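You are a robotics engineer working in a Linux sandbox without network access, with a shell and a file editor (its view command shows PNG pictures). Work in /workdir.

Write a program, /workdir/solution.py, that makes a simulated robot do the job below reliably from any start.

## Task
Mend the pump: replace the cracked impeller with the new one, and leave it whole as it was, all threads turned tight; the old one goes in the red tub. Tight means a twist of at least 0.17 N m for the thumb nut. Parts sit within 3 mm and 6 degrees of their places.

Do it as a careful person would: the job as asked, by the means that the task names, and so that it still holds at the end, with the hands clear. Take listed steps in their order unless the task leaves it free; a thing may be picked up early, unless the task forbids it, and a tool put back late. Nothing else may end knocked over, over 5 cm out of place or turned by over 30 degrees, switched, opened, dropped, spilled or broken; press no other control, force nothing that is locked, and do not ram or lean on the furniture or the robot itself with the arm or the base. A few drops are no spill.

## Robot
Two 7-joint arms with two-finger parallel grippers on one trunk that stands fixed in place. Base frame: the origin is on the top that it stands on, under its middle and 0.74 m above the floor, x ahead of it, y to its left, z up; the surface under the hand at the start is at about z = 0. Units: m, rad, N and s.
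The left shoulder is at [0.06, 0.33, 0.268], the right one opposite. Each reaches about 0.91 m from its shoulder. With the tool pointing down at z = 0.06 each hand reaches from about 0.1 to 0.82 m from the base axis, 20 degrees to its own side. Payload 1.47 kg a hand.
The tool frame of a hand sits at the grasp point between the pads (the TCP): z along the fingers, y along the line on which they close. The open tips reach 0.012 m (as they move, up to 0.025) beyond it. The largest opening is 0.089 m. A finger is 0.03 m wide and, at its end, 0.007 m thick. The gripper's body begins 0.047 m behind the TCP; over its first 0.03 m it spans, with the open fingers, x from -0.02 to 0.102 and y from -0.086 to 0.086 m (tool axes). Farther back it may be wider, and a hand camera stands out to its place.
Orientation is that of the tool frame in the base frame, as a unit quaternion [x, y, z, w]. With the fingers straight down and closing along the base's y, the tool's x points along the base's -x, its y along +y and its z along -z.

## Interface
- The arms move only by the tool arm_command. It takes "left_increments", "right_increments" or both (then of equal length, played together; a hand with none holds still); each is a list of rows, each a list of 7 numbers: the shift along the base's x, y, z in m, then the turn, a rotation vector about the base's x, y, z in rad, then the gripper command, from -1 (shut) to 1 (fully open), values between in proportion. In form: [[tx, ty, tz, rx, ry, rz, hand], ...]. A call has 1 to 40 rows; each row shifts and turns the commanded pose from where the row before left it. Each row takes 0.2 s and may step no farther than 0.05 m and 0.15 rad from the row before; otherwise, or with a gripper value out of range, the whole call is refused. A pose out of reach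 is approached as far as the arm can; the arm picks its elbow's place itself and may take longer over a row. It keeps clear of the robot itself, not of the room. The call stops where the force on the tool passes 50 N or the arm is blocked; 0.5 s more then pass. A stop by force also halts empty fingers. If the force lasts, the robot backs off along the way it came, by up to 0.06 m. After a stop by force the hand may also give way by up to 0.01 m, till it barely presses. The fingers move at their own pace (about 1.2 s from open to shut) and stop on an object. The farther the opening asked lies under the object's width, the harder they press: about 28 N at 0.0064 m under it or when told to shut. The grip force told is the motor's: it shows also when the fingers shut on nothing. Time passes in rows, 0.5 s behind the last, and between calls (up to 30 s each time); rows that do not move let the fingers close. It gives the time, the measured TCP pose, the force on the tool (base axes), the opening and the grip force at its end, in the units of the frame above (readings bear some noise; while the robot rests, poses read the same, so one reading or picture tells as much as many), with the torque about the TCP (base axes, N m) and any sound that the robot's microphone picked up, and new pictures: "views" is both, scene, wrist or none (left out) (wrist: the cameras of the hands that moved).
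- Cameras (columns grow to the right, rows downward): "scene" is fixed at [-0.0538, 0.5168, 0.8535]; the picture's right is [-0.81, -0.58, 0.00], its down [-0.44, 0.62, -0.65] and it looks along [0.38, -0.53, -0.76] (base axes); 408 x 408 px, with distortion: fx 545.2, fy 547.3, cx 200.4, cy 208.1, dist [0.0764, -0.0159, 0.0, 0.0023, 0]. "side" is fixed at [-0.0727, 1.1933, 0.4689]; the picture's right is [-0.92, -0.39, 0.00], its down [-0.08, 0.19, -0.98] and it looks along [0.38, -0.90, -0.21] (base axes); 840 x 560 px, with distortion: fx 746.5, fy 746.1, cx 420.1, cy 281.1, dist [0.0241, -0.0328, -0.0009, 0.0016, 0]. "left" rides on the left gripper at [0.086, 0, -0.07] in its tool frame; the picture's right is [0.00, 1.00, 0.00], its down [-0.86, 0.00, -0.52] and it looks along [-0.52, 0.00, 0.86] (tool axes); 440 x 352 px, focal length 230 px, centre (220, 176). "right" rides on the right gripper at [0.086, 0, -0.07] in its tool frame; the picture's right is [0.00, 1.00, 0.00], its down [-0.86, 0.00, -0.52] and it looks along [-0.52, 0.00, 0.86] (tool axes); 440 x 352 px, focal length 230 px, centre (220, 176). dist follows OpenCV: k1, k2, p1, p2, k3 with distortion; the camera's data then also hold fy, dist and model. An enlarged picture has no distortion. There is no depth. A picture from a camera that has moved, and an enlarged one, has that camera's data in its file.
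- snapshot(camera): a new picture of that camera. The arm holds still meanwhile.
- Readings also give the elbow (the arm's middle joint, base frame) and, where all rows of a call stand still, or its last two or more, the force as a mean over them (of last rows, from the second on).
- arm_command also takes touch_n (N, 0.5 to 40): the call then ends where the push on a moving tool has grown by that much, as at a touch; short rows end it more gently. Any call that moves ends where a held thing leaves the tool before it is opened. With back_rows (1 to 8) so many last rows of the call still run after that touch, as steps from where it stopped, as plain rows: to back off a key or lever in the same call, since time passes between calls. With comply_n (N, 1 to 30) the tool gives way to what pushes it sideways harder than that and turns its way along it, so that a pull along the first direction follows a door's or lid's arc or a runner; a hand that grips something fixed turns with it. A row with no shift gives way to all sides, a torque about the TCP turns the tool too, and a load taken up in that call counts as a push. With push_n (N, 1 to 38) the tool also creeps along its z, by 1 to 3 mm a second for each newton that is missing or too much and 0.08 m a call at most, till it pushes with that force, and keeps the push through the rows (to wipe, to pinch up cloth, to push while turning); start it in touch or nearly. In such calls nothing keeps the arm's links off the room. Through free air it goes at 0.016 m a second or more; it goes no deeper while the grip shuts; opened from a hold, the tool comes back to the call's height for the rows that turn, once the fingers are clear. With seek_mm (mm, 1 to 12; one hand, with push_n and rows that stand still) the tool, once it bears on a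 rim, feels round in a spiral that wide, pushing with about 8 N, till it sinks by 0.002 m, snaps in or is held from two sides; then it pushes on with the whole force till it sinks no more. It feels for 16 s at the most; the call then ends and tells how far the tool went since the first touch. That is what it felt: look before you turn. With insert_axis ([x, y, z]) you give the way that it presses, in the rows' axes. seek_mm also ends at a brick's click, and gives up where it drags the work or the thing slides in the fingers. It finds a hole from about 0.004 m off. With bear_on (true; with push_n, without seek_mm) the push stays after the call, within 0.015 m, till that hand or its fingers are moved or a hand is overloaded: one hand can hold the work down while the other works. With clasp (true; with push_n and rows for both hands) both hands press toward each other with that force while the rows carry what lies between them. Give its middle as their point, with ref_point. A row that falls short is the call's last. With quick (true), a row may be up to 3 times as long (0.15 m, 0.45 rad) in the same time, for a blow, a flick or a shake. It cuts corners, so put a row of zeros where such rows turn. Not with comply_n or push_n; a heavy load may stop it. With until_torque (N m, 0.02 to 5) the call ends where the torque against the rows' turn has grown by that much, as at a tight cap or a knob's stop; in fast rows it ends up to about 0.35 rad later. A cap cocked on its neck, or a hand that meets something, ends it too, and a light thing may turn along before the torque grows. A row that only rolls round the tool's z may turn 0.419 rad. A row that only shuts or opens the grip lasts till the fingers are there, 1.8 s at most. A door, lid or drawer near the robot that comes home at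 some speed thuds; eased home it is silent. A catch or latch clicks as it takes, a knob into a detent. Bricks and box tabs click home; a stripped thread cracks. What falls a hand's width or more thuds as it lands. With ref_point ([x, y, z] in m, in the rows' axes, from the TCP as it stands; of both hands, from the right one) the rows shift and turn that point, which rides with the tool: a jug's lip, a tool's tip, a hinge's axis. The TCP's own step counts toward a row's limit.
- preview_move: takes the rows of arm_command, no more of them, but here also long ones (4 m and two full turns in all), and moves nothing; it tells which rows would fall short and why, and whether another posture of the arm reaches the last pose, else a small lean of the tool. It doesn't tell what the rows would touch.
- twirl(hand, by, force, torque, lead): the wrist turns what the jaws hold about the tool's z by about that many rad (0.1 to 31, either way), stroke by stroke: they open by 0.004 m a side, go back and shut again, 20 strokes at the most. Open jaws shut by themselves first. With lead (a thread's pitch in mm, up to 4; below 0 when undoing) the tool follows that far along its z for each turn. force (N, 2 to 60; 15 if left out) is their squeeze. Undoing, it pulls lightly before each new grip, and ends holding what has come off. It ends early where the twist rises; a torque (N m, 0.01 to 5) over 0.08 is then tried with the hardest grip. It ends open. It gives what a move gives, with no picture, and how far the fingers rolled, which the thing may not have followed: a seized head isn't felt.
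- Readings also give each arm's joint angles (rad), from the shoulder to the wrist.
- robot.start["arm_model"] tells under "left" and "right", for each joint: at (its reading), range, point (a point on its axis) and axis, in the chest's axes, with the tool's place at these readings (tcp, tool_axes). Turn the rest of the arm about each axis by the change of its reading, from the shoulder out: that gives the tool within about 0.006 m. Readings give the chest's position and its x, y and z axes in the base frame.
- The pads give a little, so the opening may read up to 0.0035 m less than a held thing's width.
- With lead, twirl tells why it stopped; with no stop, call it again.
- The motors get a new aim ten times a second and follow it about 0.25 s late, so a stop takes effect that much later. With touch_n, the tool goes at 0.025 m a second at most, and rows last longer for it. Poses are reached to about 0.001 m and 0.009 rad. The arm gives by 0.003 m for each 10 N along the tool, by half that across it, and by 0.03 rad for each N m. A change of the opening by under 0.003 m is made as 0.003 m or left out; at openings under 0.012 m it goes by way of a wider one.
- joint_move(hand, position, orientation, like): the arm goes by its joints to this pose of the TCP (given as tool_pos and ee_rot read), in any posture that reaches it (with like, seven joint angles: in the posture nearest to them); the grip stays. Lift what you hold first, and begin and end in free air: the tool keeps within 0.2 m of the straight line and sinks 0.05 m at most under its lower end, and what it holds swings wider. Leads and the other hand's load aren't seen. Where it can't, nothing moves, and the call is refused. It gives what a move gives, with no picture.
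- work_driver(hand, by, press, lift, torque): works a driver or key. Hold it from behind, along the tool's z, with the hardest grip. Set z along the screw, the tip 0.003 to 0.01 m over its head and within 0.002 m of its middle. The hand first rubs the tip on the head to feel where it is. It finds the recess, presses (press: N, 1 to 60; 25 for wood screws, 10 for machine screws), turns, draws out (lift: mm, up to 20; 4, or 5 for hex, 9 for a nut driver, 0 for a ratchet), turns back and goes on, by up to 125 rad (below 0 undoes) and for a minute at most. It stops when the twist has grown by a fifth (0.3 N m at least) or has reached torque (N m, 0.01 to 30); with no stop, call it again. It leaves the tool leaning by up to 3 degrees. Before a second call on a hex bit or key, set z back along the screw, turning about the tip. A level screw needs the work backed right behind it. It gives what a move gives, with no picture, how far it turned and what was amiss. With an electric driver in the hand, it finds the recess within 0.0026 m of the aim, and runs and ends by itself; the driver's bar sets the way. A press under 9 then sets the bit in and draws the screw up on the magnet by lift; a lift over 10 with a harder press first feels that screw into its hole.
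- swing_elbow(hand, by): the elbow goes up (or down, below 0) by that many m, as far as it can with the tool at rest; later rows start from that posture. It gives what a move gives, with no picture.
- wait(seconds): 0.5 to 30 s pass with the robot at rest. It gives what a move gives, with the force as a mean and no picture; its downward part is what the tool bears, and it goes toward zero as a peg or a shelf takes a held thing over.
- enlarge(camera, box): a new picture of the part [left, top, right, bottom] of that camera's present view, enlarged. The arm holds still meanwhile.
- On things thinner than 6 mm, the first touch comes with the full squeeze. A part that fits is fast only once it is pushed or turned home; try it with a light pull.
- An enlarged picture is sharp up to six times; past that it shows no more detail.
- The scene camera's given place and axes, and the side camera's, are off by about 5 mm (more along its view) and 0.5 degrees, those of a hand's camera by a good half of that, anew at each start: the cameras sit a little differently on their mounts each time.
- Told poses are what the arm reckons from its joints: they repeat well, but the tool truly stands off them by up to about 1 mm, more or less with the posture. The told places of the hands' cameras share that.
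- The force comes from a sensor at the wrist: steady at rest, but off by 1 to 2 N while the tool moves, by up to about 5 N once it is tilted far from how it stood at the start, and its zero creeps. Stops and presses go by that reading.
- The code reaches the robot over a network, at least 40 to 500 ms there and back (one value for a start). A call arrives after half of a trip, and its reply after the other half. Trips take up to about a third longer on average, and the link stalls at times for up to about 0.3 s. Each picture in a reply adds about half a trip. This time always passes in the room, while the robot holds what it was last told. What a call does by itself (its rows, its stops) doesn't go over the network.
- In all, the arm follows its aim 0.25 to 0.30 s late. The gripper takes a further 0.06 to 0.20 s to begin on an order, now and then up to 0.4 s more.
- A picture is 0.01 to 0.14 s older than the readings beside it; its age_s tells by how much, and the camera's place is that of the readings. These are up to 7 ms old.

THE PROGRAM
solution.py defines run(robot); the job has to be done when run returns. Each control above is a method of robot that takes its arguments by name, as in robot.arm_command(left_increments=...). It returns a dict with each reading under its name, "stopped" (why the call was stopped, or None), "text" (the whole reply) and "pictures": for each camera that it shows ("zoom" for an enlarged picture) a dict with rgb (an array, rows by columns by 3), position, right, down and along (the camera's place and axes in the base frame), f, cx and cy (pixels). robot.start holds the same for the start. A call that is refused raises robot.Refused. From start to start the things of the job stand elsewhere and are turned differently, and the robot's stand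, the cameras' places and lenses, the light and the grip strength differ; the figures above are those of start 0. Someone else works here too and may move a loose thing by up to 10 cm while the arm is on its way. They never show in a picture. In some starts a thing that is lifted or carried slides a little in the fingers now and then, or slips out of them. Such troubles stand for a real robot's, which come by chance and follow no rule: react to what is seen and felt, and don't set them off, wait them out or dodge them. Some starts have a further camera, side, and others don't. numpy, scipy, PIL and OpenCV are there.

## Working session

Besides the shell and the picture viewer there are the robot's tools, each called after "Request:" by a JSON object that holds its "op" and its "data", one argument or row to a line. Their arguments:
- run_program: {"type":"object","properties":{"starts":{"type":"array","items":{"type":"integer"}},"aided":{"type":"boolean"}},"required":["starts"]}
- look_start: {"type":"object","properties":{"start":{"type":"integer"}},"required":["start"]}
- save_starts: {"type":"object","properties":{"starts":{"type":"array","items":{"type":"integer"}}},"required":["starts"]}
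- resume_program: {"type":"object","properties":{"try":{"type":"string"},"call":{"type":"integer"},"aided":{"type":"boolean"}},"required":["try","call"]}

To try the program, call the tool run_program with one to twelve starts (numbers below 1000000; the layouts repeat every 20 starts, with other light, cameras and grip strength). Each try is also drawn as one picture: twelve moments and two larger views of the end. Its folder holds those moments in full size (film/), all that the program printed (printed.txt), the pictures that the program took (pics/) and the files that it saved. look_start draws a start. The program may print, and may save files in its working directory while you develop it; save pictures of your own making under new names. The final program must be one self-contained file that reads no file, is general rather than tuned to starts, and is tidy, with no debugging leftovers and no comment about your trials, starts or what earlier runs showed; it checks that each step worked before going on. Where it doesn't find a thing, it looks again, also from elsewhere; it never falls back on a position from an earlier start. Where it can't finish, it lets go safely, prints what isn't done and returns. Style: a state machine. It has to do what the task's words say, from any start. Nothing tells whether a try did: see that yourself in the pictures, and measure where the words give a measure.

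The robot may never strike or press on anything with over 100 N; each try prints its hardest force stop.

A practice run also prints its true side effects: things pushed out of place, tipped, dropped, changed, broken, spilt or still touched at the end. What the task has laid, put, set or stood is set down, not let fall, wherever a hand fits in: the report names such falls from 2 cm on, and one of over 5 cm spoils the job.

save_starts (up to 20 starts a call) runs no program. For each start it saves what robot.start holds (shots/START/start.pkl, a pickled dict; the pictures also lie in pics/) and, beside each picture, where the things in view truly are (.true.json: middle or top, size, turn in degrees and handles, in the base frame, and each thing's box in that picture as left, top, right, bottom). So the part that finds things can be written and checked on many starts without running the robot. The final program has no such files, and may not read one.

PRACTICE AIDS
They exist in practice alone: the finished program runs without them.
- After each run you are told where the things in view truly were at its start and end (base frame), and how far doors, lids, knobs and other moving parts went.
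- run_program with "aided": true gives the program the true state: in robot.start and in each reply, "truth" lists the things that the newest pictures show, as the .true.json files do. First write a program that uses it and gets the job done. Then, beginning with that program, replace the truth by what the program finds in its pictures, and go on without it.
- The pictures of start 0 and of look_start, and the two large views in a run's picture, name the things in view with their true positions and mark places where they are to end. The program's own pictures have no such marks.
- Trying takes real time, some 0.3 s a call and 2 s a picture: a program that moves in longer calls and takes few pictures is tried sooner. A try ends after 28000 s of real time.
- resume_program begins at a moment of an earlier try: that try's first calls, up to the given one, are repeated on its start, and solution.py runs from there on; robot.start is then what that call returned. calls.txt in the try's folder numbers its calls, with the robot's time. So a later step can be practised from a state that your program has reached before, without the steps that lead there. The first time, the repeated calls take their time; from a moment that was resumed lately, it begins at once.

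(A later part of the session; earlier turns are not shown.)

```bash
cd /workdir && sed -n 1,520p prog.py
```

```text
"""Mend the pump: swap its cracked impeller for the new one.

The right hand does the work while the left stands aside. Things are found by
colour in the hand camera and measured by fitting their edges. The place of a
part is the middle of its top face. Units are m, rad and N, in the base frame.
"""
import collections
import enum
import itertools

import cv2
import numpy as np
from scipy.optimize import least_squares
from scipy.spatial.transform import Rotation

MM = 0.001
TURN = 2 * np.pi
UP = np.array([0.0, 0.0, 1.0])

FULL_OPENING = 0.089
WRIST_LIMIT = 2.85
GRIP_LEANS = np.radians([-45, -35, -25, -12, 0, 15, 30, 45, 60])
SET_LEANS = np.radians(np.arange(-55, 66, 5))

SURVEY_HEIGHT = 0.42
FREE_HEIGHT = 0.205      # of the TCP, with the hand clear of the pump
CARRY_HEIGHT = 0.05      # of the lowest point of the hand and its load
CLEARANCE = 0.015
SLIDE = 0.005            # more clearance for a load, which may slide in the fingers
HOVER = 0.04
OPEN_SPACE = (0.30, -0.05, 0.0)

BASE_SIZE = (0.138, 0.168)
STUD_CIRCLE = 0.052
PITCH = 0.8 * MM
NUT_LOOSE_RISE = 6 * MM
NUT_NEAR_RISE = 1.5 * MM
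NUT_PLAY = 0.2 * MM
SNUG_TORQUE = 0.08
TORQUE_ROUNDS = (SNUG_TORQUE, 0.16, 0.25, 0.25)
LEAST_TORQUE = 0.20

TUB_SIZE = (0.13, 0.11)
TUB_RIM = 0.035
TUB_FLOOR = 0.004
LEAFLET_WIDTH = 0.42

GOOD_FIT = 0.25
FAIR_FIT = 0.32
SURE_FIT = 0.5
SEARCH_ROUNDS = 3
TROUBLES_ALLOWED = 25

SURVEY_POSES = [(0.19, 0.10, 0.0), (0.19, -0.14, 0.0), (0.36, 0.10, -1.57), (0.36, -0.10, -3.1),
                (0.30, -0.30, -1.57), (0.33, 0.18, 0.0), (0.20, 0.0, -3.1), (0.33, 0.10, -4.5)]

# Colour classes: ranges of log(red / green), log(blue / green) and log(green), relative to the table.
COLOURS = {
    'table': ((-0.14, 0.14), (-0.22, 0.09), (-0.9, 4.0)),
    'pale': ((-0.13, 0.06), (0.06, 0.32), (-0.9, 4.0)),
    'brass': ((-0.08, 0.45), (-4.0, -0.45), (-2.2, 4.0)),
    'brown': ((0.13, 0.55), (-1.20, -0.12), (-2.6, -0.5)),
    'red': ((0.70, 4.0), (-0.60, 0.40), (-2.2, 4.0)),
    'blue': ((-4.0, -0.20), (0.35, 4.0), (-2.2, 4.0)),
    'deep blue': ((-4.0, -0.47), (0.40, 4.0), (-2.2, 4.0)),
}


class Trouble(Exception):
    """A step did not work out; the job takes stock and goes on."""


class Hopeless(Exception):
    """The job cannot be finished."""


def unit(vectors):
    return vectors / np.linalg.norm(vectors, axis=-1, keepdims=True)


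def heading(angle):
    """The level unit vector at this angle about z."""
    return np.stack([np.cos(angle), np.sin(angle), np.zeros_like(angle)], axis=-1)


def spin(angle):
    return Rotation.from_rotvec([0.0, 0.0, angle])


def wrap(angle, period=TURN):
    return (angle + period / 2) % period - period / 2


def at_height(point, z):
    return np.array([point[0], point[1], z])


def apart(a, b):
    """The level distance between points."""
    return np.linalg.norm(np.asarray(a)[..., :2] - np.asarray(b)[..., :2], axis=-1)


def bearing(start, end):
    return np.arctan2(end[1] - start[1], end[0] - start[0])


def turn_of(rotation):
    return bearing(np.zeros(3), rotation.apply([1.0, 0.0, 0.0]))


def grid(half, step, axes=2):
    """Shifts on a square or a cubic grid."""
    ticks = np.arange(-round(half / step), round(half / step) + 1) * step
    return np.stack(np.meshgrid(ticks, ticks, ticks if axes == 3 else 0.0), axis=-1).reshape(-1, 3)


def circle(centre, radius, first=0.0, last=TURN, count=72):
    """Points and tangents of a level arc."""
    angles = first + (np.arange(count) + 0.5) * (last - first) / count
    return centre + radius * heading(angles), heading(angles + TURN / 4)


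def line(start, end, count=16):
    """Points and tangents of a straight edge."""
    return np.linspace(start, end, count), np.tile(unit(end - start), (count, 1))


def joined(edges):
    points, tangents = zip(*edges)
    return np.vstack(points), np.vstack(tangents)


# ---------------------------------------------------------------------- parts

NUDGES = [np.zeros(3)] + [size * MM * heading(quarter * TURN / 4)
                          for size in (0.7, 1.4) for quarter in (0, 2, 1, 3)]


class Kind:
    """A sort of part: a turned profile (radius, height over its top, in mm) and how to handle it."""

    CELL = 0.05 * MM

    def __init__(self, profile, width, opening, tcp_above, seat, entry, rests,
                 marks=None, period=None, knurled=False):
        self.profile = np.array(profile, float) * MM
        self.width = width          # where it is gripped
        self.opening = opening      # of the fingers on their way round it
        self.tcp_above = tcp_above  # height of the TCP over its top in the grip
        self.seat = seat            # height of its top in the whole pump
        self.entry = entry          # height of its top where it first meets the pump
        self.rests = np.radians(rests)  # tilts at which it rests, and how far off it may be let go
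        self.marks = marks          # edges that show how it is turned
        self.period = period        # the turn after which it looks the same
        self.knurled = knurled      # whether its widest wall has ribs along it

        self.height = -self.profile[:, 1].min()
        self.size = self.profile[:, 0].max()
        self.walls = [(r, low, high) for (r, low), (same, high) in itertools.pairwise(self.profile)
                      if r == same and low < high]
        self.body = np.vstack([circle(z * UP, r, count=36)[0] for r, low, high in self.walls
                               for z in np.linspace(low, high, 3)])
        self.cloud = self.body
        if marks:
            self.cloud = np.vstack([self.body, marks[0][::2], marks[0][::2] * [1, 1, 0] - self.height * UP])
        self.radius = apart(self.cloud, UP).max()
        self.middle = np.average(self.body[:, 2], weights=apart(self.body, UP)) * UP
        cells = np.round(np.abs(self.profile) / self.CELL + [0, 1]).astype(np.int32)
        solid = np.zeros(cells.max(axis=0)[::-1] + 3, np.uint8)
        cv2.fillPoly(solid, [cells], 1)
        self.solid = cv2.erode(solid, np.ones((3, 3), np.uint8))

    def contains(self, points):
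        row = np.clip(1 - points[..., 2] / self.CELL, 0, self.solid.shape[0] - 1)
        column = np.minimum(apart(points, np.zeros(2)) / self.CELL, self.solid.shape[1] - 1)
        return self.solid[np.round(row).astype(int), np.round(column).astype(int)] > 0

    def seen_from(self, eye, edges):
        """Those of the edges that the part does not hide from the eye, all in the part's frame."""
        points, tangents = joined(edges)
        ranges = np.geomspace(0.2 * MM, 0.04, 40)[:, None]
        hidden = self.contains(points[:, None] + ranges * unit(eye - points)[:, None]).any(axis=1)
        return points[~hidden], tangents[~hidden]

    def top_edges(self, eye):
        return self.seen_from(eye, (circle(z * UP, r) for r, z in self.profile if z > -2 * MM))

    def all_edges(self, eye):
        """The rims, the outline and the ribs, as evenly spaced points."""
        spacing = self.size / 6
        edges = [circle(z * UP, r, count=int(TURN * r / spacing)) for r, z in self.profile if z < 0]
        for r, low, high in self.walls:
            shown = np.arccos(min(r / apart(eye, UP), 1))
            ribs = np.linspace(-0.6, 0.6, 7) if self.knurled and r == self.size and shown > 0.5 else []
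            for side in (-1, 1, *ribs):
                foot = r * heading(bearing(self.middle, eye) + side * shown)
                inset = 1.5 * MM * (abs(side) < 1)
                edges.append(line(foot + (low + inset) * UP, foot + (high - inset) * UP,
                                  1 + int((high - low - 2 * inset) / spacing)))
        return self.seen_from(eye, edges)


def ear_marks():
    edges = []
    for angle in np.arange(3) * TURN / 3:
        centre = STUD_CIRCLE * heading(angle) - 38 * MM * UP
        edges += [circle(centre, 3.4 * MM, count=24),
                  circle(centre, 11.2 * MM, angle - 1.7, angle + 1.7, 32)]
    return joined(edges)


def vane_marks():
    edges = []
    for angle, side in itertools.product(np.arange(4) * TURN / 4, (-1, 1)):
        flank = side * 1.2 * MM * heading(angle + TURN / 4) - 24 * MM * UP
        edges.append(line(flank + 9 * MM * heading(angle), flank + 22 * MM * heading(angle)))
    return joined(edges)


NUT = Kind([(3.35, -18), (8, -18), (8, -13), (12.5, -13), (12.5, -0.6), (11.85, 0), (4.0, 0),
            (3.35, -0.7)],
           width=0.0245, opening=0.032, tcp_above=0.012, seat=0.119, entry=0.135,
           rests=[(0, 20), (53, 12), (90, 25), (180, 15)], knurled=True)
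COVER = Kind([(11.95, -46), (35, -46), (35, -40), (21, -40), (21, -27), (15, -27), (15, -0.6),
              (14.35, 0), (12.55, 0), (11.95, -0.6)],
             width=0.030, opening=0.046, tcp_above=0.003, seat=0.139, entry=0.163,
             rests=[(0, 62), (120, 25), (180, 10)], marks=ear_marks(), period=TURN / 3)
PLATE = Kind([(12, -25), (26, -25), (26, -20), (34, -20), (34, -16), (17, -16), (17, -0.7),
              (16.4, 0), (12.6, 0), (12, -0.6)],
             width=0.034, opening=0.046, tcp_above=0.013, seat=0.109, entry=0.117,
             rests=[(0, 72), (180, 50)])
IMPELLER = Kind([(3.45, -36), (23, -36), (23, -33), (8, -33), (8, -0.6), (7.35, 0), (4.1, 0),
                 (3.45, -0.6)],
                width=0.016, opening=0.030, tcp_above=0.010, seat=0.106, entry=0.127,
                rests=[(0, 50), (114, 25), (180, 10)], marks=vane_marks(), period=TURN / 4)


class Where(enum.Enum):
    SEATED = 'in the pump'
    HELD = 'in the hand'
    ASIDE = 'on the table'
    ASTRAY = 'astray'
    IN_TUB = 'in the tub'


class Part:
    def __init__(self, name, kind, colour, where):
        self.name, self.kind, self.colour, self.where = name, kind, colour, where
        self.place = None     # where it was last known to be
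        self.turn = 0.0       # how it was turned there, if upright
        self.lie = None       # its rotation there, if not
        self.seat = None      # its place in the pump
        self.seat_turn = 0.0
        self.seat_yaw = 0.0   # the hand's yaw when the seat was measured
        self.seat_measured = False
        self.misses = []      # rotations of the hand in which it could not be taken
        self.run_down = False
        self.tight = False

    def blocks(self):
        """The part as it stands, for keeping clear of it."""
        kind, top = self.kind, self.place[2]
        steps = [(r, high) for r, _, high in kind.walls]
        if kind is COVER and self.where is not Where.SEATED:
            steps.append((kind.radius, 8 * MM - kind.height))
        return [block(self.place, top + high, r, bottom=top - kind.height) for r, high in steps]


class Hold:
    """A part in the hand: its place and rotation in the tool frame."""

    def __init__(self, part, place, rotation, width, lean=None):
        self.part, self.place, self.rotation, self.width = part, place, rotation, width
        self.makeshift = lean is not None  # only good for setting it down again
        self.lean = lean or 0.0            # of the hand, for setting it down

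    @property
    def cloud(self):
        return self.place + self.rotation.apply(self.part.kind.cloud)


# ------------------------------------------------------------------- pictures

class View:
    """A picture of a hand camera, with the error of the camera's mount taken out."""

    def __init__(self, picture, told_eye, told_axes, mount):
        self.rgb = np.asarray(picture['rgb'], np.float32)
        self.f = picture['f']
        self.centre = np.array([picture['cx'], picture['cy']]) - 0.5
        self.told_eye, self.told_axes = told_eye, told_axes
        self.fields = {}
        self.remount(mount)

    def remount(self, mount):
        self.eye = self.told_eye + self.told_axes @ mount[:3]
        self.axes = self.told_axes @ Rotation.from_rotvec(mount[3:]).as_matrix()

    def pixels(self, points):
        local = (np.asarray(points) - self.eye) @ self.axes
        return self.centre + self.f * local[..., :2] / np.maximum(local[..., 2:], 1e-3)

    def on_level(self, pixels, z):
        """Where the rays of these pixels meet the level plane at height z."""
        slope = (np.asarray(pixels, float) - self.centre) / self.f
        rays = np.concatenate([slope, np.ones_like(slope[..., :1])], axis=-1) @ self.axes.T
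        return self.eye + rays * (z - self.eye[2]) / np.minimum(rays[..., 2:], -1e-3)

    def pixel_size(self, point):
        return (point - self.eye) @ self.axes[:, 2] / self.f

    def sample(self, image, points):
        """The image's values at a two-dimensional array of points; zero outside the picture."""
        return cv2.remap(image, self.pixels(points).astype(np.float32), None, cv2.INTER_LINEAR)

    def chroma(self):
        """Per pixel: log(red / green), log(blue / green) and log(green)."""
        red, green, blue = np.log(cv2.GaussianBlur(self.rgb, (0, 0), 0.7) + 4).transpose(2, 0, 1)
        return np.dstack([red - green, blue - green, green])

    def table_colour(self):
        return np.median(self.chroma()[:int(0.6 * len(self.rgb))].reshape(-1, 3), axis=0)

    def mask(self, colour, table):
        def within(name):
            least, most = np.transpose(COLOURS[name])
            return ((least < chroma) & (chroma < most)).all(axis=2)

        chroma = self.chroma() - table
        if colour == 'pale':
            bare = within('table').astype(np.float32)
            weight = cv2.blur(bare, (91, 91)) + 0.02
            for channel in (0, 1):
                chroma[..., channel] -= cv2.blur(chroma[..., channel] * bare, (91, 91)) / weight
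        return within(colour).astype(np.uint8)

    def blobs(self, mask, z):
        """The patches of a mask, largest first: (middle at height z, area, pixels)."""
        kernel = np.ones((3, 3), np.uint8)
        mask = cv2.morphologyEx(cv2.morphologyEx(mask, cv2.MORPH_CLOSE, kernel), cv2.MORPH_OPEN, kernel)
        count, labels, stats, middles = cv2.connectedComponentsWithStats(mask)
        found = []
        for label in range(1, count):
            middle = self.on_level(middles[label], z)
            area = stats[label, cv2.CC_STAT_AREA] * self.pixel_size(middle) ** 2
            if area > 5e-5 and apart(middle, self.eye) < 0.8:
                found.append((middle, area, np.argwhere(labels == label)[:, ::-1]))
        return sorted(found, key=lambda blob: -blob[1])

    def edge_field(self, sigma):
        """Per pixel: the strength of the edge there and its direction, as a doubled angle."""
        sigma = max(0.7, round(float(sigma), 1))
        if sigma not in self.fields:
            smooth = cv2.GaussianBlur(self.rgb, (0, 0), sigma)
            du = cv2.Sobel(smooth, cv2.CV_32F, 1, 0) * sigma / 8
            dv = cv2.Sobel(smooth, cv2.CV_32F, 0, 1) * sigma / 8
            size = np.sqrt((du * du + dv * dv).sum(axis=2)) + 1e-3
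            field = np.dstack([(dv * dv - du * du).sum(axis=2), -2 * (du * dv).sum(axis=2)])
            self.fields[sigma] = (field / (size * (size + 8))[..., None]).astype(np.float32)
        return self.fields[sigma]

    def match(self, points, tangents, shifts, blur):
        """How well the edges lie on edges of the picture (1 at best), for each of the shifts."""
        du, dv = unit(self.pixels(points + 1e-4 * tangents) - self.pixels(points)).T
        field = self.edge_field(blur / self.pixel_size(points.mean(axis=0)))
        seen = self.sample(field, points + shifts[:, None])
        return (seen * np.column_stack([du * du - dv * dv, 2 * du * dv])).sum(axis=2).mean(axis=1)

    def fit_top(self, kind, guess, search):
        """The place of an upright part near the guess, and how well it fits."""
        place = np.array(guess, float)
        for half, step, blur in ((search, 0.5 * MM, 0.45 * MM), (0.6 * MM, 0.1 * MM, 0.2 * MM)):
            points, tangents = kind.top_edges(self.eye - place)
            shifts = grid(half, step)
            scores = self.match(points + place, tangents, shifts, blur)
            place += shifts[scores.argmax()]
        return place, scores.max()

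    def fit_on_axis(self, kind, guess, search, off_axis, sinkings=(0.0,)):
        """The place of an upright part that is straight above or below the guess; None if there is none."""
        place, score = max((self.fit_top(kind, guess - sunk * UP, search) for sunk in sinkings),
                           key=lambda fit: fit[1])
        ray = place - self.eye
        top = self.eye + ray * ((guess - self.eye)[:2] @ ray[:2]) / (ray[:2] @ ray[:2])
        return top if score > GOOD_FIT and apart(top, guess) < off_axis else None

    def fit_marks(self, kind, place, turn):
        """The place and the turn (the one nearest to `turn`) that a part's marks show."""
        points, tangents = kind.marks
        for span, half, blur in ((kind.period / 2, 1.0 * MM, 0.7 * MM), (0.03, 1.0 * MM, 0.3 * MM)):
            shifts = grid(half, half / 5 if span < 0.1 else half)
            turns = turn + np.linspace(-span, span, 21 if span < 0.1 else 91)
            scores = np.array([self.match(spin(t).apply(points) + place, spin(t).apply(tangents),
                                          shifts, blur) for t in turns])
            best_turn, best_shift = np.unravel_index(scores.argmax(), scores.shape)
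            place, turn = place + shifts[best_shift], turns[best_turn]
        return place, turn, scores.max()


def pump_features(x, y, turn):
    """The tops of the three nuts and of the cover, for a pump at this place."""
    nuts = np.array([x, y, NUT.seat]) + STUD_CIRCLE * heading(turn + np.arange(3) * TURN / 3)
    return np.vstack([nuts, [x, y, COVER.seat]])


def base_points(x, y, turn, share):
    """Points all over this share of the length and width of the pump's blue base."""
    return np.array([x, y, 8 * MM]) + spin(turn).apply(grid(0.5, 0.05) * share * [*BASE_SIZE, 0])


def find_pump(view, table):
    """The pump's (x, y, turn), from three brass nuts in a triangle round something blue."""
    brass = [middle for middle, area, _ in view.blobs(view.mask('brass', table), NUT.seat - 5 * MM)
             if 1e-4 < area < 1.2e-3]
    blue = view.mask('blue', table).astype(np.float32)
    for trio in map(np.array, itertools.combinations(brass[:12], 3)):
        if np.abs(apart(trio, np.roll(trio, 1, axis=0)) - STUD_CIRCLE * np.sqrt(3)).max() > 9 * MM:
            continue
        middle = trio.mean(axis=0)
        if view.sample(blue, circle(at_height(middle, 0.1), 0.028)[0][None]).mean() > 0.6:
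            arms = (trio - middle) @ [1, 1j, 0]
            turns = (np.angle((arms ** 3).sum()) + np.array([0, TURN, -TURN])) / 3
            bases = np.array([base_points(*middle[:2], turn, share=0.9) for turn in turns])
            return np.r_[middle[:2], turns[view.sample(blue, bases).sum(axis=1).argmax()]]
    return None


def fit_mount(sightings, mount, pump):
    """Adjust the camera's mount and the pump's place to sightings (view, feature, pixel)."""
    def misfits(unknown):
        features = pump_features(*unknown[6:])
        errors = [unknown[:3] / (3 * MM), unknown[3:6] / 0.005]
        for view, index, pixel in sightings:
            view.remount(unknown[:6])
            errors.append((view.on_level(pixel, features[index, 2]) - features[index])[:2] / (0.2 * MM))
        return np.concatenate(errors)

    solution = least_squares(misfits, np.r_[mount, pump], loss='soft_l1', x_scale=MM).x
    return solution[:6], solution[6:], np.median(np.abs(misfits(solution)[6:])) * 0.2 * MM


def triangulate(views, kind, guess):
    """The place of an upright part from all the views that show it near the guess; None if too few do."""
    fits = [(view.eye, *view.fit_top(kind, guess, 4 * MM)) for view in views]
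    rays = np.array([(eye, unit(place - eye)) for eye, place, score in fits if score > FAIR_FIT])
    if len(rays) < 3:
        return None
    across = np.eye(3) - rays[:, 1, :, None] * rays[:, 1, None, :]
    return np.linalg.solve(across.sum(axis=0), np.einsum('nij,nj->i', across, rays[:, 0]))


def find_middle(views, masks, guess, size):
    """The point near the guess that lies deepest in the masks of all the views."""
    points = (guess + grid(0.06, 4 * MM, axes=3)).reshape(31, -1, 3)
    votes = -np.linalg.norm(points - guess, axis=-1)
    for view, mask in zip(views, masks):
        votes += view.sample(cv2.GaussianBlur(mask.astype(np.float32), (0, 0),
                                              0.7 * size / view.pixel_size(guess)), points)
    return points.reshape(-1, 3)[votes.argmax()]


def fit_lie(views, kind, middle):
    """The place and the rotation of a part that lies anyhow round this middle, and how well it fits."""
    def trial(axis, middle, shifts, blur):
        rotation = Rotation.align_vectors([axis], [UP])[0]
        place = middle - rotation.apply(kind.middle)
        gain, count = 0.0, 0
        for view in views:
            points, tangents = kind.all_edges(rotation.inv().apply(view.eye - place))
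            gain += len(points) * view.match(place + rotation.apply(points), rotation.apply(tangents),
                                             shifts, blur)
            count += len(points)
        sunk = -(place[2] + rotation.apply(kind.body)[:, 2].min() + shifts[:, 2])
        gain -= count * np.maximum(sunk - blur - 1 * MM, 0) / 0.02
        return gain.max() - 0.2 * count, unit(axis), middle + shifts[gain.argmax()], gain.max() / count

    def best(trials, count):
        kept = []
        for found in sorted(trials, key=lambda found: -found[0]):
            if len(kept) < count and all(found[1] @ other[1] < 0.94 for other in kept):
                kept.append(found)
        return kept

    heights = np.linspace(-0.999, 0.999, 240)
    axes = np.sqrt(1 - heights[:, None] ** 2) * heading(2.4 * np.arange(240)) + heights[:, None] * UP
    step = kind.size / 8
    found = [trial(axis, middle, grid(3 * step, step, axes=3) * [1, 1, 1.5], 0.8 * step) for axis in axes]
    found = best(found, 8)
    found += [trial(-axis, middle, grid(3 * step, step, axes=3), 0.8 * step) for _, axis, middle, _ in found[:3]]
    for count, tilt in ((11, 0.12), (8, 0.08), (4, 0.04), (2, 0.02)):
        step *= 0.7
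        sways = grid(tilt, tilt)
        found = [best((trial(axis + Rotation.align_vectors([axis], [UP])[0].apply(sway), middle,
                             grid(2 * step, step, axes=3), max(0.8 * step, 0.6 * MM)) for sway in sways), 1)[0]
                 for _, axis, middle, _ in best(found, count)]
    _, axis, middle, score = best(found, 1)[0]
    rotation = Rotation.align_vectors([axis], [UP])[0]
    place = middle - rotation.apply(kind.middle)
    if kind.marks:
        points, tangents = kind.marks
        rotation = max((rotation * spin(turn) for turn in np.linspace(0, kind.period, 60)),
                       key=lambda turned: sum(view.match(place + turned.apply(points), turned.apply(tangents),
                                                         np.zeros((1, 3)), 1.5 * MM)[0] for view in views))
    return place, rotation, score


def find_leaflet_foot(view, table):
    """The two ends of the line on which the leaflet stands, as far as it is seen."""
    mask = view.mask('pale', table)
    mask[int(0.8 * len(mask)):] = 0
    for middle, area, pixels in view.blobs(mask, 0.0):
        if area > 0.008 and middle[0] > 0.3:
            points = view.on_level(pixels, 0.0)
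            strips = np.round(points[:, 1] / (8 * MM))
            rim = np.array([points[strips == strip][points[strips == strip, 0].argmin()]
                            for strip in np.unique(strips)])
            best = np.zeros(len(rim), bool)
            for angle in np.arange(-0.8, 0.8, 0.015):
                depth = rim @ heading(angle)
                on_line = np.abs(depth - depth[:, None]) < 3.5 * MM
```

```bash
cd /workdir && sed -n 520,1130p prog.py
```

```text
                on_line = np.abs(depth - depth[:, None]) < 3.5 * MM
                best = max(best, on_line[on_line.sum(axis=1).argmax()], key=np.sum)
            if best.sum() >= 12:
                return rim[best]
    return None


# ------------------------------------------------------------------ workspace

def block(centre, top, radius=0.0, size=(0.0, 0.0), turn=0.0, bottom=-1.0):
    """An upright obstacle: a rectangle of this size, with a rim of this radius round it."""
    return centre[0], centre[1], turn, size[0] / 2, size[1] / 2, radius, bottom, top


TABLE = block((0.0, 0.0), 0.0, radius=5.0)


def beyond(a, b):
    """The signed distance from a corner, given those from its two faces."""
    return np.hypot(np.maximum(a, 0), np.maximum(b, 0)) + np.minimum(np.maximum(a, b), 0)


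def level_gaps(points, blocks):
    """The level distance from each point to each block."""
    x, y, turn, half_x, half_y, radius, _, _ = np.transpose(blocks)
    local = (points[..., :1] - x + 1j * (points[..., 1:2] - y)) * np.exp(-1j * turn)
    return beyond(np.abs(local.real) - half_x, np.abs(local.imag) - half_y) - radius


def gaps(points, blocks):
    """The distance from each point to the nearest block."""
    bottom, top = np.transpose(blocks)[6:]
    z = points[..., 2:]
    return beyond(level_gaps(points, blocks), np.maximum(z - top, bottom - z)).min(axis=-1)


def attitude(yaw, lean=0.0):
    """The tool pointing down, leant about its closing line (camera up) and turned about the vertical."""
    return spin(yaw) * Rotation.from_rotvec([0.0, np.pi + lean, 0.0])


def tip_length(opening):
    """How far the finger tips reach beyond the TCP."""
    return np.interp(opening, [0.04, 0.06, 0.075, FULL_OPENING], [0.0253, 0.022, 0.0178, 0.012])


def wrist_ball(lean):
    """The wrist stands off the tool's axis; in a leaning hand it may hang below it."""
    return np.array([-0.076 * np.clip(2 * lean, -1, 1), 0.0, -0.247, 0.058])


def hand_balls(opening, *leans):
    """Balls (x, y, z, radius in the tool frame) that cover the hand, and its wrist at these leans."""
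    half, tip = opening / 2, tip_length(opening)
    finger = [(x * MM, half + 3.5 * MM, tip - 3.5 * MM, 4.5 * MM) for x in (-11.5, -4, 4, 11.5)]
    finger += [(x, half + 0.004, tip - back, 0.0075) for x in (-0.008, 0.008) for back in (0.013, 0.025)]
    finger += [(0, half + 0.004, tip - 0.04, 0.016), (0, half + 0.012, -0.035, 0.017),
               (0, half + 0.02, -0.06, 0.021), (0, 0.02, -0.11, 0.04)]
    body = [(-0.04, 0, -0.10, 0.02), (0, 0, -0.16, 0.045), (0, 0, -0.22, 0.05), (0, 0, -0.29, 0.06),
            (0.086, 0, -0.07, 0.024), (0.055, 0, -0.10, 0.016)]
    return np.vstack([finger, np.multiply(finger, [1, -1, 1, 1]), body, *map(wrist_ball, leans)])


def hand_gap(blocks, tcp, yaw, opening, lean=0.0):
    """The least distance between the hand and the blocks, for each place of the TCP."""
    balls = hand_balls(opening, lean)
    centres = tcp[..., None, :] + attitude(yaw, lean).apply(balls[:, :3])
    return (gaps(centres, blocks) - balls[:, 3]).min(axis=-1)


def forearm_gap(blocks, pose, shoulder):
    """The least distance between the blocks and a forearm that is as low as it ever gets."""
    wrist = pose[:3] + attitude(*pose[3:]).apply(wrist_ball(pose[4])[:3])
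    slope = heading(bearing(wrist, shoulder)) + 0.2 * UP
    return gaps(np.linspace(wrist, wrist + 0.2 * slope, 8), blocks).min() - 0.055


def clear_height(blocks, balls, pose):
    """The least height of the TCP at which these balls of the tool pass over the blocks."""
    centres = at_height(pose, 0.0) + attitude(*pose[3:]).apply(balls[:, :3])
    tops = np.array(blocks)[:, 7]
    near = level_gaps(centres, blocks) < balls[:, 3:] + CLEARANCE * (tops < SURVEY_HEIGHT)
    under = np.where(near, tops + CLEARANCE, 0.0).max(axis=1)
    return (np.maximum(under, CARRY_HEIGHT) + balls[:, 3] - centres[:, 2]).max()


def over_blocks(blocks, balls, way, lowest):
    """The poses of a way, each at a height that clears the blocks: up early, down late."""
    steps = []
    for leg, (a, b) in enumerate(itertools.pairwise(way)):
        count = int(np.ceil(max(apart(a, b) / 0.02, np.abs(b - a)[3:].max() / 0.2) - 1e-6))
        steps += [(leg, *pair) for pair in itertools.pairwise(np.linspace(a, b, count + 1))]
    needs = np.array([max(clear_height(blocks, balls, a), clear_height(blocks, balls, b), lowest)
                      for _, a, b in steps])
    needs += (needs.max(initial=0.0) - needs) % 0.04
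    heights = np.minimum(np.maximum.accumulate(needs), np.maximum.accumulate(needs[::-1])[::-1]).round(4)
    poses = []
    for (_, z), run in itertools.groupby(zip(steps, heights), lambda step: (step[0][0], step[1])):
        run = [step for step, _ in run]
        poses += [np.r_[pose[:2], z, pose[3:]] for pose in (run[0][1], run[-1][2])]
    return poses + [way[-1]]


Grip = collections.namedtuple('Grip', 'cost tcp yaw lean widths opening set_lean')


def best_set_lean(kind, axis, cloud, width):
    """For a part with this axis and these points in the tool frame: the lean at which to let go of it
    so that it comes to rest as upright as can be, and the cost of that."""
    ups = np.column_stack([np.sin(SET_LEANS), 0 * SET_LEANS, -np.cos(SET_LEANS)])
    balls = hand_balls(width, SET_LEANS[0], SET_LEANS[-1])
    drops = np.maximum((cloud @ ups.T).min(axis=0) - (balls[:, :3] @ ups.T - balls[:, 3:]).min(axis=0), 0)
    rest, latitude = kind.rests.T[:, :, None]
    misses = np.abs(np.arccos(np.clip(ups @ axis, -1, 1)) - rest) / latitude
    costs = np.where(misses < 1, rest + 0.4 * misses ** 2, 6.0).min(axis=0)
    costs += 0.3 * (drops / 0.008) ** 2 + 0.2 * SET_LEANS ** 4
    return SET_LEANS[costs.argmin()], costs.min()


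def pinches(kind, place, lie, closing):
    """Where fingers that close along this line can pinch a part: (point, least and greatest width).

    Neither square across the part nor along it, they will twist it to some smaller width.
    """
    axis = lie.apply(UP)
    if abs(axis @ closing) < 0.15:
        return [(place + z * axis, (2 * r, 2 * r)) for r, low, high in kind.walls
                for z in np.linspace(low, high, 3 + int((high - low) / 0.008))[1:-1]]
    span = lie.apply(kind.cloud - kind.middle) @ closing
    middle = place + lie.apply(kind.middle) + closing * (span.min() + span.max()) / 2
    return [(middle, (np.ptp(span) if abs(axis @ closing) > 0.99 else 0.014, np.ptp(span)))]


def plan_grips(kind, place, lie, blocks):
    """Grips on a part that lies anyhow among the blocks, the best for standing it up first."""
    axis, middle, cloud = lie.apply(UP), place + lie.apply(kind.middle), place + lie.apply(kind.cloud)
    pads = np.array(list(itertools.product((-9, -6, -3, 0, 3, 6, 9), [0], (3.5, 5, 7, 11, 16)))) * MM
    blocks = [found for found in blocks if level_gaps(place, [found])[0] < 0.35]
    grips = []
    for yaw, lean in itertools.product(bearing(0 * UP, axis) + np.arange(16) * TURN / 16, GRIP_LEANS):
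        tool = attitude(yaw, lean)
        for point, (least, width) in pinches(kind, place, lie, heading(yaw + TURN / 4)):
            opening = min(width + 0.016, FULL_OPENING)
            if width > opening - 6 * MM:
                continue
            tcps = point - tool.apply(pads * [1, 0, -1] + tip_length(width) * UP)
            room = np.minimum(hand_gap(blocks + [TABLE], tcps, yaw, width, lean),
                              hand_gap(blocks + [TABLE], tcps, yaw, opening, lean))
            options = []
            for pad, tcp, gap in zip(pads[room > 0.5 * MM], tcps[room > 0.5 * MM], room[room > 0.5 * MM]):
                local = tool.inv().apply(cloud - tcp)
                x, y, depth = np.abs(local[:, 0]), np.abs(local[:, 1]), local[:, 2]
                at_finger = (x < 0.016) & (y > width / 2 + 1.5 * MM) & (depth < tip_length(width) + 1 * MM)
                if at_finger.any() or depth.min() < -0.042:
                    continue
                set_lean, cost = (0.0, 5.0) if least < width else best_set_lean(
                    kind, tool.inv().apply(axis), local, width)
                cost += (0.9 * MM / pad[2] + 0.15 * (pad[0] / 0.009) ** 2 - 40 * min(gap, 0.004)
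                         + 0.05 * abs(lean) + 0.5 * lean ** 4 + 4 * np.linalg.norm(point - middle))
                options.append(Grip(cost, tcp, yaw, lean, (least, width), opening, set_lean))
            for grip in sorted(options, key=lambda grip: grip.cost)[:1]:
                back = grip.tcp - tool.apply(HOVER * UP)
                approach = np.vstack([np.linspace(grip.tcp, back, 5), np.linspace(back, back + 0.12 * UP, 9)])
                if hand_gap(blocks, approach, yaw, opening, lean).min() > 0.5 * MM:
                    grips.append(grip)
    return sorted(grips, key=lambda grip: grip.cost)


class Bench:
    """What stands on the table, as upright blocks, and where the table is bare."""

    CELL = 0.005

    def __init__(self, shoulders):
        self.robot_blocks = [block((0, 0), 0.1, 0.055), block((0.05, 0), 0.103, 0.036),
                             block((-0.01, 0), 1.0, 0.03)] + [block(foot, 0.5, 0.072) for foot in shoulders]
        self.pump = None
        self.tub = None
        self.leaflet_foot = np.zeros((0, 3))
        self.spoilt_spots = []
        x, y = np.meshgrid(np.arange(0.0, 0.7, self.CELL), np.arange(-0.6, 0.6, self.CELL), indexing='ij')
        self.cells = np.dstack([x, y, np.zeros_like(x)])
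        self.bare = np.zeros(x.shape, bool)

    def note_table(self, view, table):
        self.bare |= view.sample(view.mask('table', table), self.cells) > 0
        foot = find_leaflet_foot(view, table)
        if foot is not None:
            self.leaflet_foot = np.vstack([self.leaflet_foot, foot])

    def wall_blocks(self):
        """Walls may stand right behind the table's far and right edges."""
        far = self.cells[self.bare.sum(axis=1) > 20, 0, 0].max(initial=0.6)
        right = self.cells[0, self.bare.sum(axis=0) > 20, 1].min(initial=-0.5)
        return [block((far + 0.49, 0), 2.0, size=(1, 3)), block((0, right - 0.49), 2.0, size=(3, 1))]

    def leaflet_blocks(self):
        """The leaflet leans back from its foot."""
        if not len(self.leaflet_foot):
            return []
        slope, offset = np.polyfit(self.leaflet_foot[:, 1], self.leaflet_foot[:, 0], 1)
        turn, origin = -np.arctan(slope), np.array([offset, 0.0, 0.0])
        seen = (self.leaflet_foot - origin) @ heading(turn + TURN / 4)
        width = np.ptp(seen) + 2 * max(LEAFLET_WIDTH - np.ptp(seen), 0.0) - 0.02
        return [block(origin + spin(turn).apply([0.45 * z + 0.01, (seen.min() + seen.max()) / 2, 0]),
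                      z + 0.015, 0.016, (0, width), turn) for z in np.arange(0.0, 0.27, 0.028)]

    def tall_blocks(self):
        return self.robot_blocks + self.wall_blocks() + self.leaflet_blocks()

    def pump_blocks(self):
        """The pump without its loose parts: base, motor, casing, outlet, shaft, lugs and studs."""
        if self.pump is None:
            return []
        middle, turn = at_height(self.pump, 0.0), self.pump[2]
        coil, outlet = middle + spin(turn).apply([(-0.042, 0, 0), (0.015, -0.052, 0)])
        blocks = [block(middle, 0.008, 0.0, BASE_SIZE, turn), block(middle, 0.046, 0.028, (0, 0.028), turn),
                  block(coil, 0.052, 0.021, (0, 0.024), turn), block(middle, 0.093, 0.037),
                  block(outlet, 0.09, 0.011, (0, 0.015), turn, bottom=0.065)]
        for stud in pump_features(*self.pump)[:3]:
            blocks += [block(stud, 0.101, 0.012, bottom=0.075), block(stud, 0.116, 0.004, bottom=0.075)]
        return blocks

    def tub_blocks(self):
        if self.tub is None:
            return []
        (middle, turn), (length, width) = self.tub, TUB_SIZE
        walls = [((side * length / 2, 0, 0), (0, width)) for side in (-1, 1)]
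        walls += [((0, side * width / 2, 0), (length, 0)) for side in (-1, 1)]
        return [block(middle, TUB_FLOOR, 0.0, TUB_SIZE, turn)] + [
            block(middle + spin(turn).apply(centre), TUB_RIM, 0.006, size, turn) for centre, size in walls]

    def in_tub(self, point, margin):
        return level_gaps(point, self.tub_blocks())[..., 0] < -margin

    def room(self, blocks):
        """For each cell, how far the table is bare and free around it."""
        bare = cv2.morphologyEx(self.bare.astype(np.uint8), cv2.MORPH_CLOSE, np.ones((2, 2), np.uint8))
        return np.minimum(cv2.distanceTransform(np.pad(bare, 1), cv2.DIST_L2, 5)[1:-1, 1:-1] * self.CELL,
                          level_gaps(self.cells, blocks).min(axis=-1))


# ------------------------------------------------------------------------ arm

def increments(poses):
    """The shifts and turns that lead from each pose to the next."""
    return [[*(b - a)[:3], *(attitude(*b[3:]) * attitude(*a[3:]).inv()).as_rotvec()]
            for a, b in itertools.pairwise(poses)]


class Arm:
    """One arm. A pose is (x, y, z, yaw, lean) of the TCP; the aim is the commanded one."""

    def __init__(self, robot, side):
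        self.robot, self.side = robot, side
        self.reply = robot.start
        self.shoulder = (np.array(robot.start['arm_model'][side]['point'][0])
                         + robot.start['chest position'])[:2]
        self.outward = np.sign(self.shoulder[1])
        self.aim = np.r_[self.tcp, 0.0, 0.0]
        self.wrist_middle = 0.0
        self.opening = FULL_OPENING
        self.hold = None
        self.mount = np.zeros(6)
        self.lens = robot.start['pictures'][side]
        self.lens_place = self.to_tool(self.lens['position'])
        self.lens_axes = self.rotation.inv().apply([self.lens[axis] for axis in ('right', 'down', 'along')])

    def reading(self, name):
        return np.array(self.reply[f'{self.side}_{name}'])

    @property
    def tcp(self):
        return self.reading('tool_pos')

    @property
    def rotation(self):
        return Rotation.from_quat(self.reading('ee_rot'))

    @property
    def yaw(self):
        return self.pose_near(self.aim)[3]

    def pose_near(self, near):
        """The measured pose, with its yaw counted from that of a pose near it."""
        across, closing = self.rotation.apply(np.eye(3)[:2])
        yaw = near[3] + wrap(np.arctan2(-closing[0], closing[1]) - near[3])
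        return np.r_[self.tcp, yaw, np.arcsin(across[2]) if near[4] else 0.0]

    def to_tool(self, point):
        return self.rotation.inv().apply(point - self.tcp)

    def from_tool(self, point):
        return self.tcp + self.rotation.apply(point)

    def note_wrist(self):
        if self.aim[4] == 0:
            self.wrist_middle = (self.yaw - self.outward * self.reading('joint angles')[6]
                                 - bearing(self.shoulder, self.tcp))

    def yaw_range(self, point, margin=0.0):
        """The least and the greatest yaw that the wrist allows with the hand over this point."""
        middle = self.wrist_middle + bearing(self.shoulder, point)
        return middle - WRIST_LIMIT + margin, middle + WRIST_LIMIT - margin

    def leaning_yaw(self, point, lean):
        """The yaw that points leaning fingers out and to the arm's own side: wrist and elbow stay high."""
        return bearing(self.shoulder, point) + self.outward * TURN / 8 + np.pi * (lean > 0)

    def has_lost_hold(self):
        return self.hold is not None and self.reading('opening') < self.hold.width - 6 * MM

    def take_posture(self, out, joints):
        """Go by the joints to a pose high over the table, this far out to the arm's own side."""
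        point = np.array([0.30, self.outward * out, SURVEY_HEIGHT])
        self.reply = self.robot.joint_move(hand=self.side, position=point.tolist(),
                                           orientation=attitude(0.0).as_quat().tolist(), like=joints)
        self.aim = np.r_[point, 0.0, 0.0]
        self.note_wrist()
        if np.linalg.norm(self.tcp - point) > 0.02:
            self.aim = self.pose_near(self.aim)
            raise Trouble(f'the {self.side} arm did not reach its posture')

    def lift_elbow(self):
        """An elbow that has drifted aside would meet the trunk as the arm folds."""
        if abs(self.reading('joint angles')[2]) > 0.4:
            self.reply = self.robot.swing_elbow(hand=self.side, by=0.3)
            self.note_wrist()

    def reaches(self, poses):
        """Whether the arm can go through these poses."""
        rows = [[*row, 0.0] for a, b in itertools.pairwise([self.aim, *poses])
                for row in increments(np.linspace(a, b, 2 + int(abs(b[3] - a[3]) / 1.2)))]
        preview = self.robot.preview_move(**{f'{self.side}_increments': np.round(rows, 5).tolist()})
        return f'{self.side} hand would fall short' not in preview

    def move(self, point=None, yaw=None, lean=None, opening=None, step=0.04, roll=0.41, rest=0, **guard):
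        """Set the fingers, go straight to a pose and rest some rows; True if the guard ended it."""
        start, goal = self.aim.copy(), self.aim.copy()
        for index, value in ((slice(3), point), (3, yaw), (4, lean)):
            if value is not None:
                goal[index] = value
        way = goal - start
        rolling = np.abs(way[[0, 1, 2, 4]]).max() < 5e-5 and goal[4] == 0
        count = int(np.ceil(max(np.linalg.norm(way[:3]) / step,
                                np.hypot(*way[3:]) / (roll if rolling else 0.14)) - 1e-2))
        poses = [np.r_[pose[:3].round(4), pose[3:].round(3)] for pose in np.linspace(start, goal, count + 1)]
        rows = increments(poses) + [[0.0] * 6] * rest
        if opening is not None and opening != self.opening:
            self.opening = opening
            rows.insert(0, [0.0] * 6)
        stopped = self.play(rows, guard)
        self.aim, reached = poses[-1], self.pose_near((start + goal) / 2)
        if stopped and 'the measured one' in stopped + self.reply['text']:
            self.aim = reached
        elif stopped:
            weights = np.array([1, 1, 1, 0.01, 0.01]) * way
            self.aim = start + way * np.clip((reached - start) @ weights / max(way @ weights, 1e-12), 0, 1)
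        short = np.linalg.norm(self.tcp - self.aim[:3]) > 0.012 or abs(reached[4] - self.aim[4]) > 0.1
        if short:
            self.aim = reached
        self.note_wrist()
        if self.has_lost_hold():
            raise Trouble(f'the {self.hold.part.name} has slipped out of the hand')
        if stopped and (not guard or 'left the tool' in stopped):
            raise Trouble(f'the arm was stopped: {stopped}')
        if short:
            raise Trouble('the arm fell short of its aim')
        return bool(stopped)

    def play(self, rows, guard):
        grip = min(2 * self.opening / FULL_OPENING - 1, 1.0)
        for first in range(0, len(rows), 40):
            chunk = [[round(float(value), 5) for value in (*row, grip)] for row in rows[first:first + 40]]
            self.reply = self.robot.arm_command(**{f'{self.side}_increments': chunk}, **guard)
            if self.reply['stopped']:
                return self.reply['stopped']
        return None

    def straighten(self):
        """Take out the tilt that a stop may have left the hand with."""
        error = (attitude(*self.aim[3:]) * self.rotation.inv()).as_rotvec()
        count = int(np.ceil(np.linalg.norm(error) / 0.1))
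        if np.linalg.norm(error) > 0.025:
            self.play([[0.0, 0.0, 0.0, *error / count]] * count, {})

    def backed_off(self):
        """The pose a little way back along the fingers."""
        return self.aim - np.r_[attitude(*self.aim[3:]).apply(HOVER * UP), 0.0, 0.0]

    def move_to_height(self, z, **options):
        return self.move(at_height(self.aim, z), **options)

    def feel_down(self, z, force=4, step=2 * MM):
        """Go down to this height at most; True at a touch."""
        return self.move_to_height(z, step=step, touch_n=force)

    def settle(self, point, yaw=None, tolerance=0.4 * MM):
        """Go to a pose, and correct the aim until the hand is read to be there."""
        self.move(point, yaw)
        yaw = self.aim[3]
        for _ in range(3):
            if abs(self.yaw - yaw) > 0.012:
                self.aim[3] = self.yaw
            elif apart(self.tcp, point) < tolerance and abs(self.tcp[2] - point[2]) < 1 * MM:
                return
            self.aim[:3] += 0.7 * (self.tcp - point)
            self.move(point, yaw)

    def rest(self, seconds=0.5):
        self.reply = self.robot.wait(seconds=seconds)

    def view(self, picture):
        """A picture of this hand's camera, placed by the arm's own readings."""
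        return View(picture, self.from_tool(self.lens_place), self.rotation.apply(self.lens_axes).T, self.mount)

    def snapshot(self):
        self.rest()
        return self.view(self.robot.snapshot(camera=self.side)['pictures'][self.side])

    def close_up(self, point, half):
        """An enlarged picture that reaches `half` to each side of the point."""
        self.rest()
        whole = self.view(self.lens)
        size = np.array(whole.rgb.shape[1::-1])
        span = size * np.clip(2 * half / whole.pixel_size(point) / size[1], 1 / 6, 1)
        corner = np.clip(whole.pixels(point) - span / 2, 0, size - span)
        box = [int(round(edge)) for edge in (*corner, *(corner + span))]
        return self.view(self.robot.enlarge(camera=self.side, box=box)['pictures']['zoom'])


# -------------------------------------------------------------- state machine

class State(enum.Enum):
    SURVEY = enum.auto()
    MEASURE_PUMP = enum.auto()
    CHOOSE = enum.auto()
    UNSCREW = enum.auto()
    LIFT_OUT = enum.auto()
    SET_ASIDE = enum.auto()
    DISCARD = enum.auto()
    PICK_UP = enum.auto()
    SEARCH = enum.auto()
    RETRIEVE = enum.auto()
    FIT = enum.auto()
    RUN_DOWN = enum.auto()
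    LEVEL = enum.auto()
    TIGHTEN = enum.auto()
    FINAL_CHECK = enum.auto()
    RECOVER = enum.auto()
    DONE = enum.auto()


class Job:
    """Each state has a method of its name, which returns the next state."""

    def __init__(self, robot):
        self.robot = robot
        self.right, self.left = Arm(robot, 'right'), Arm(robot, 'left')
        self.arm = self.right
        self.bench = Bench([self.right.shoulder, self.left.shoulder])
        self.nuts = [Part(f'thumb nut {n}', NUT, 'brass', Where.SEATED) for n in (1, 2, 3)]
        self.cover = Part('cover', COVER, 'blue', Where.SEATED)
        self.plate = Part('inlet plate', PLATE, 'pale', Where.SEATED)
        self.old = Part('cracked impeller', IMPELLER, 'brown', Where.SEATED)
        self.new = Part('new impeller', IMPELLER, 'pale', Where.ASIDE)
        self.parts = self.nuts + [self.cover, self.plate, self.old, self.new]
        self.part = None
        self.table = None
        self.whole_depths = None  # of the nuts under the cover's top, in the whole pump
        self.level_nuts = False
        self.troubles = 0
        self.fresh_bearings = itertools.count(0.0, 2.4)

    def run(self, state=State.SURVEY):
        try:
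            while state is not State.DONE:
                try:
                    state = getattr(self, state.name.lower())()
                except (Trouble, self.robot.Refused) as trouble:
                    print(f'{state.name}: {trouble}')
                    self.count_trouble()
                    state = State.RECOVER
        except Hopeless as reason:
            return self.give_up(reason)
        print('The pump is mended and the cracked impeller is in the tub.')

    def count_trouble(self):
        self.troubles += 1
        if self.troubles > TROUBLES_ALLOWED:
            raise Hopeless('too many steps went wrong')

    # ---- states

    def survey(self):
        """Stand the left arm aside and find the pump, the tub, the new impeller and free room."""
        self.call_on(self.right)
        views = []
        for x, y, yaw in SURVEY_POSES:
            views.append(self.look_from(np.array([x, y, SURVEY_HEIGHT]), yaw))
            if self.table is None:
                self.table = views[0].table_colour()
            if len(views) <= 2:
                self.bench.note_table(views[-1], self.table)
            if self.bench.pump is None:
                self.bench.pump = find_pump(views[-1], self.table)
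            if len(views) < 2 or self.bench.pump is None:
                continue
            for view in views:
                self.note_tub(view)
                self.note_standing(view, self.new)
            if self.bench.tub is not None and self.new.place is not None:
                return State.MEASURE_PUMP
        raise Hopeless('the pump, the tub or the new impeller was not found')

    def measure_pump(self):
        """Look at the nuts and the spout from all round: that places the pump and the camera."""
        arm, pump = self.arm, self.bench.pump
        views = self.views_of_pump()
        for search in (12 * MM, 3 * MM):
            sightings = []
            for view, (index, guess) in itertools.product(views, enumerate(pump_features(*pump))):
                place, score = view.fit_top(NUT if index < 3 else COVER, guess, search)
                if score > GOOD_FIT:
                    sightings.append((view, index, view.pixels(place)))
            if len(sightings) < 9:
                raise Trouble('the pump is not where it seemed to be')
            mount, pump, misfit = fit_mount(sightings, arm.mount, pump)
        if misfit > 0.6 * MM:
            raise Trouble('the views of the pump do not agree')
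        arm.mount, self.bench.pump = mount, pump
        for part, seat in zip(self.nuts + [self.cover], pump_features(*pump)):
            part.place, part.seat = seat, seat
        for part in (self.plate, self.old, self.new):
            part.seat = at_height(pump, part.kind.seat)
        self.plate.place, self.old.place = self.plate.seat, self.old.seat
        self.cover.turn = self.cover.seat_turn = pump[2]
        self.whole_depths = self.nut_depths(views)
        return State.CHOOSE

    def choose(self):
        """Decide from the places of the parts what comes next."""
        if self.whole_depths is None:
            return State.SURVEY
        if self.arm.hold:
            self.part = self.arm.hold.part
            if self.arm.hold.makeshift:
                return State.SET_ASIDE
            if self.part is self.old:
                return State.DISCARD
            return State.FIT if self.part is self.next_to_fit() else State.SET_ASIDE
        for self.part in self.parts:
            if self.part.where is Where.ASTRAY:
                return State.SEARCH
        if self.old.where is not Where.IN_TUB:
            for self.part in self.nuts + [self.cover, self.plate, self.old]:
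                if self.part.where is Where.SEATED:
                    return State.UNSCREW if self.part.kind is NUT else State.LIFT_OUT
            return State.PICK_UP
        for self.part in self.nuts:
            if self.part.where is Where.SEATED and not self.part.run_down:
                return State.RUN_DOWN
        self.part = self.next_to_fit()
        if self.part:
            return State.PICK_UP
        if all(nut.tight for nut in self.nuts):
            return State.FINAL_CHECK
        return State.TIGHTEN if self.level_nuts else State.LEVEL

    def unscrew(self):
        """Turn a nut off in strokes, until a light pull finds it free."""
        arm, nut = self.arm, self.part
        self.reach_round_seated(nut)
        least, most = self.roll_range(arm.tcp, NUT.opening)
        nut.run_down = nut.tight = self.level_nuts = False
        rise = nut.place[2] - nut.seat[2]
        for _ in range(int(12 * TURN / (most - least))):
            arm.move(yaw=least, opening=NUT.opening)
            arm.settle(nut.place + NUT.tcp_above * UP, tolerance=0.6 * MM)
            slack = self.weigh()
            arm.move(yaw=most, opening=0.0)
            self.check_grip(nut)
            rise = min(rise + PITCH * (most - least) / TURN, NUT_LOOSE_RISE)
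            nut.place = nut.seat + rise * UP
            if rise > 5.5 * PITCH:
                z = arm.aim[2]
                arm.move_to_height(z + 4 * MM, rest=2)
                if slack - arm.reading('mean force')[2] < 3.0:
                    self.take_hold(nut, arm.from_tool(NUT.tcp_above * UP), spin(nut.turn))
                    return self.draw_off(nut)
                arm.move_to_height(z)
        raise Trouble(f'the {nut.name} does not come off')

    def lift_out(self):
        """Take the cover, the inlet plate or an impeller off the pump."""
        part = self.part
        self.reach_round_seated(part)
        self.grasp(part)
        if part is self.cover and self.plate.where is Where.SEATED:
            self.free_from_plate()
        return self.draw_off(part)

    def set_aside(self):
        """Set the held part down on a free piece of the table."""
        part, hold = self.part, self.arm.hold
        leans = dict.fromkeys([hold.lean, 0.7 * hold.lean, 0.0])
        spots = (spot for lean in leans for spot in itertools.islice(self.free_spots(hold, lean), 30))
        for tcp, yaw, lean in spots:
            if self.try_travel(tcp + CARRY_HEIGHT * UP, yaw, lean, then=tcp):
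                break
        else:
```

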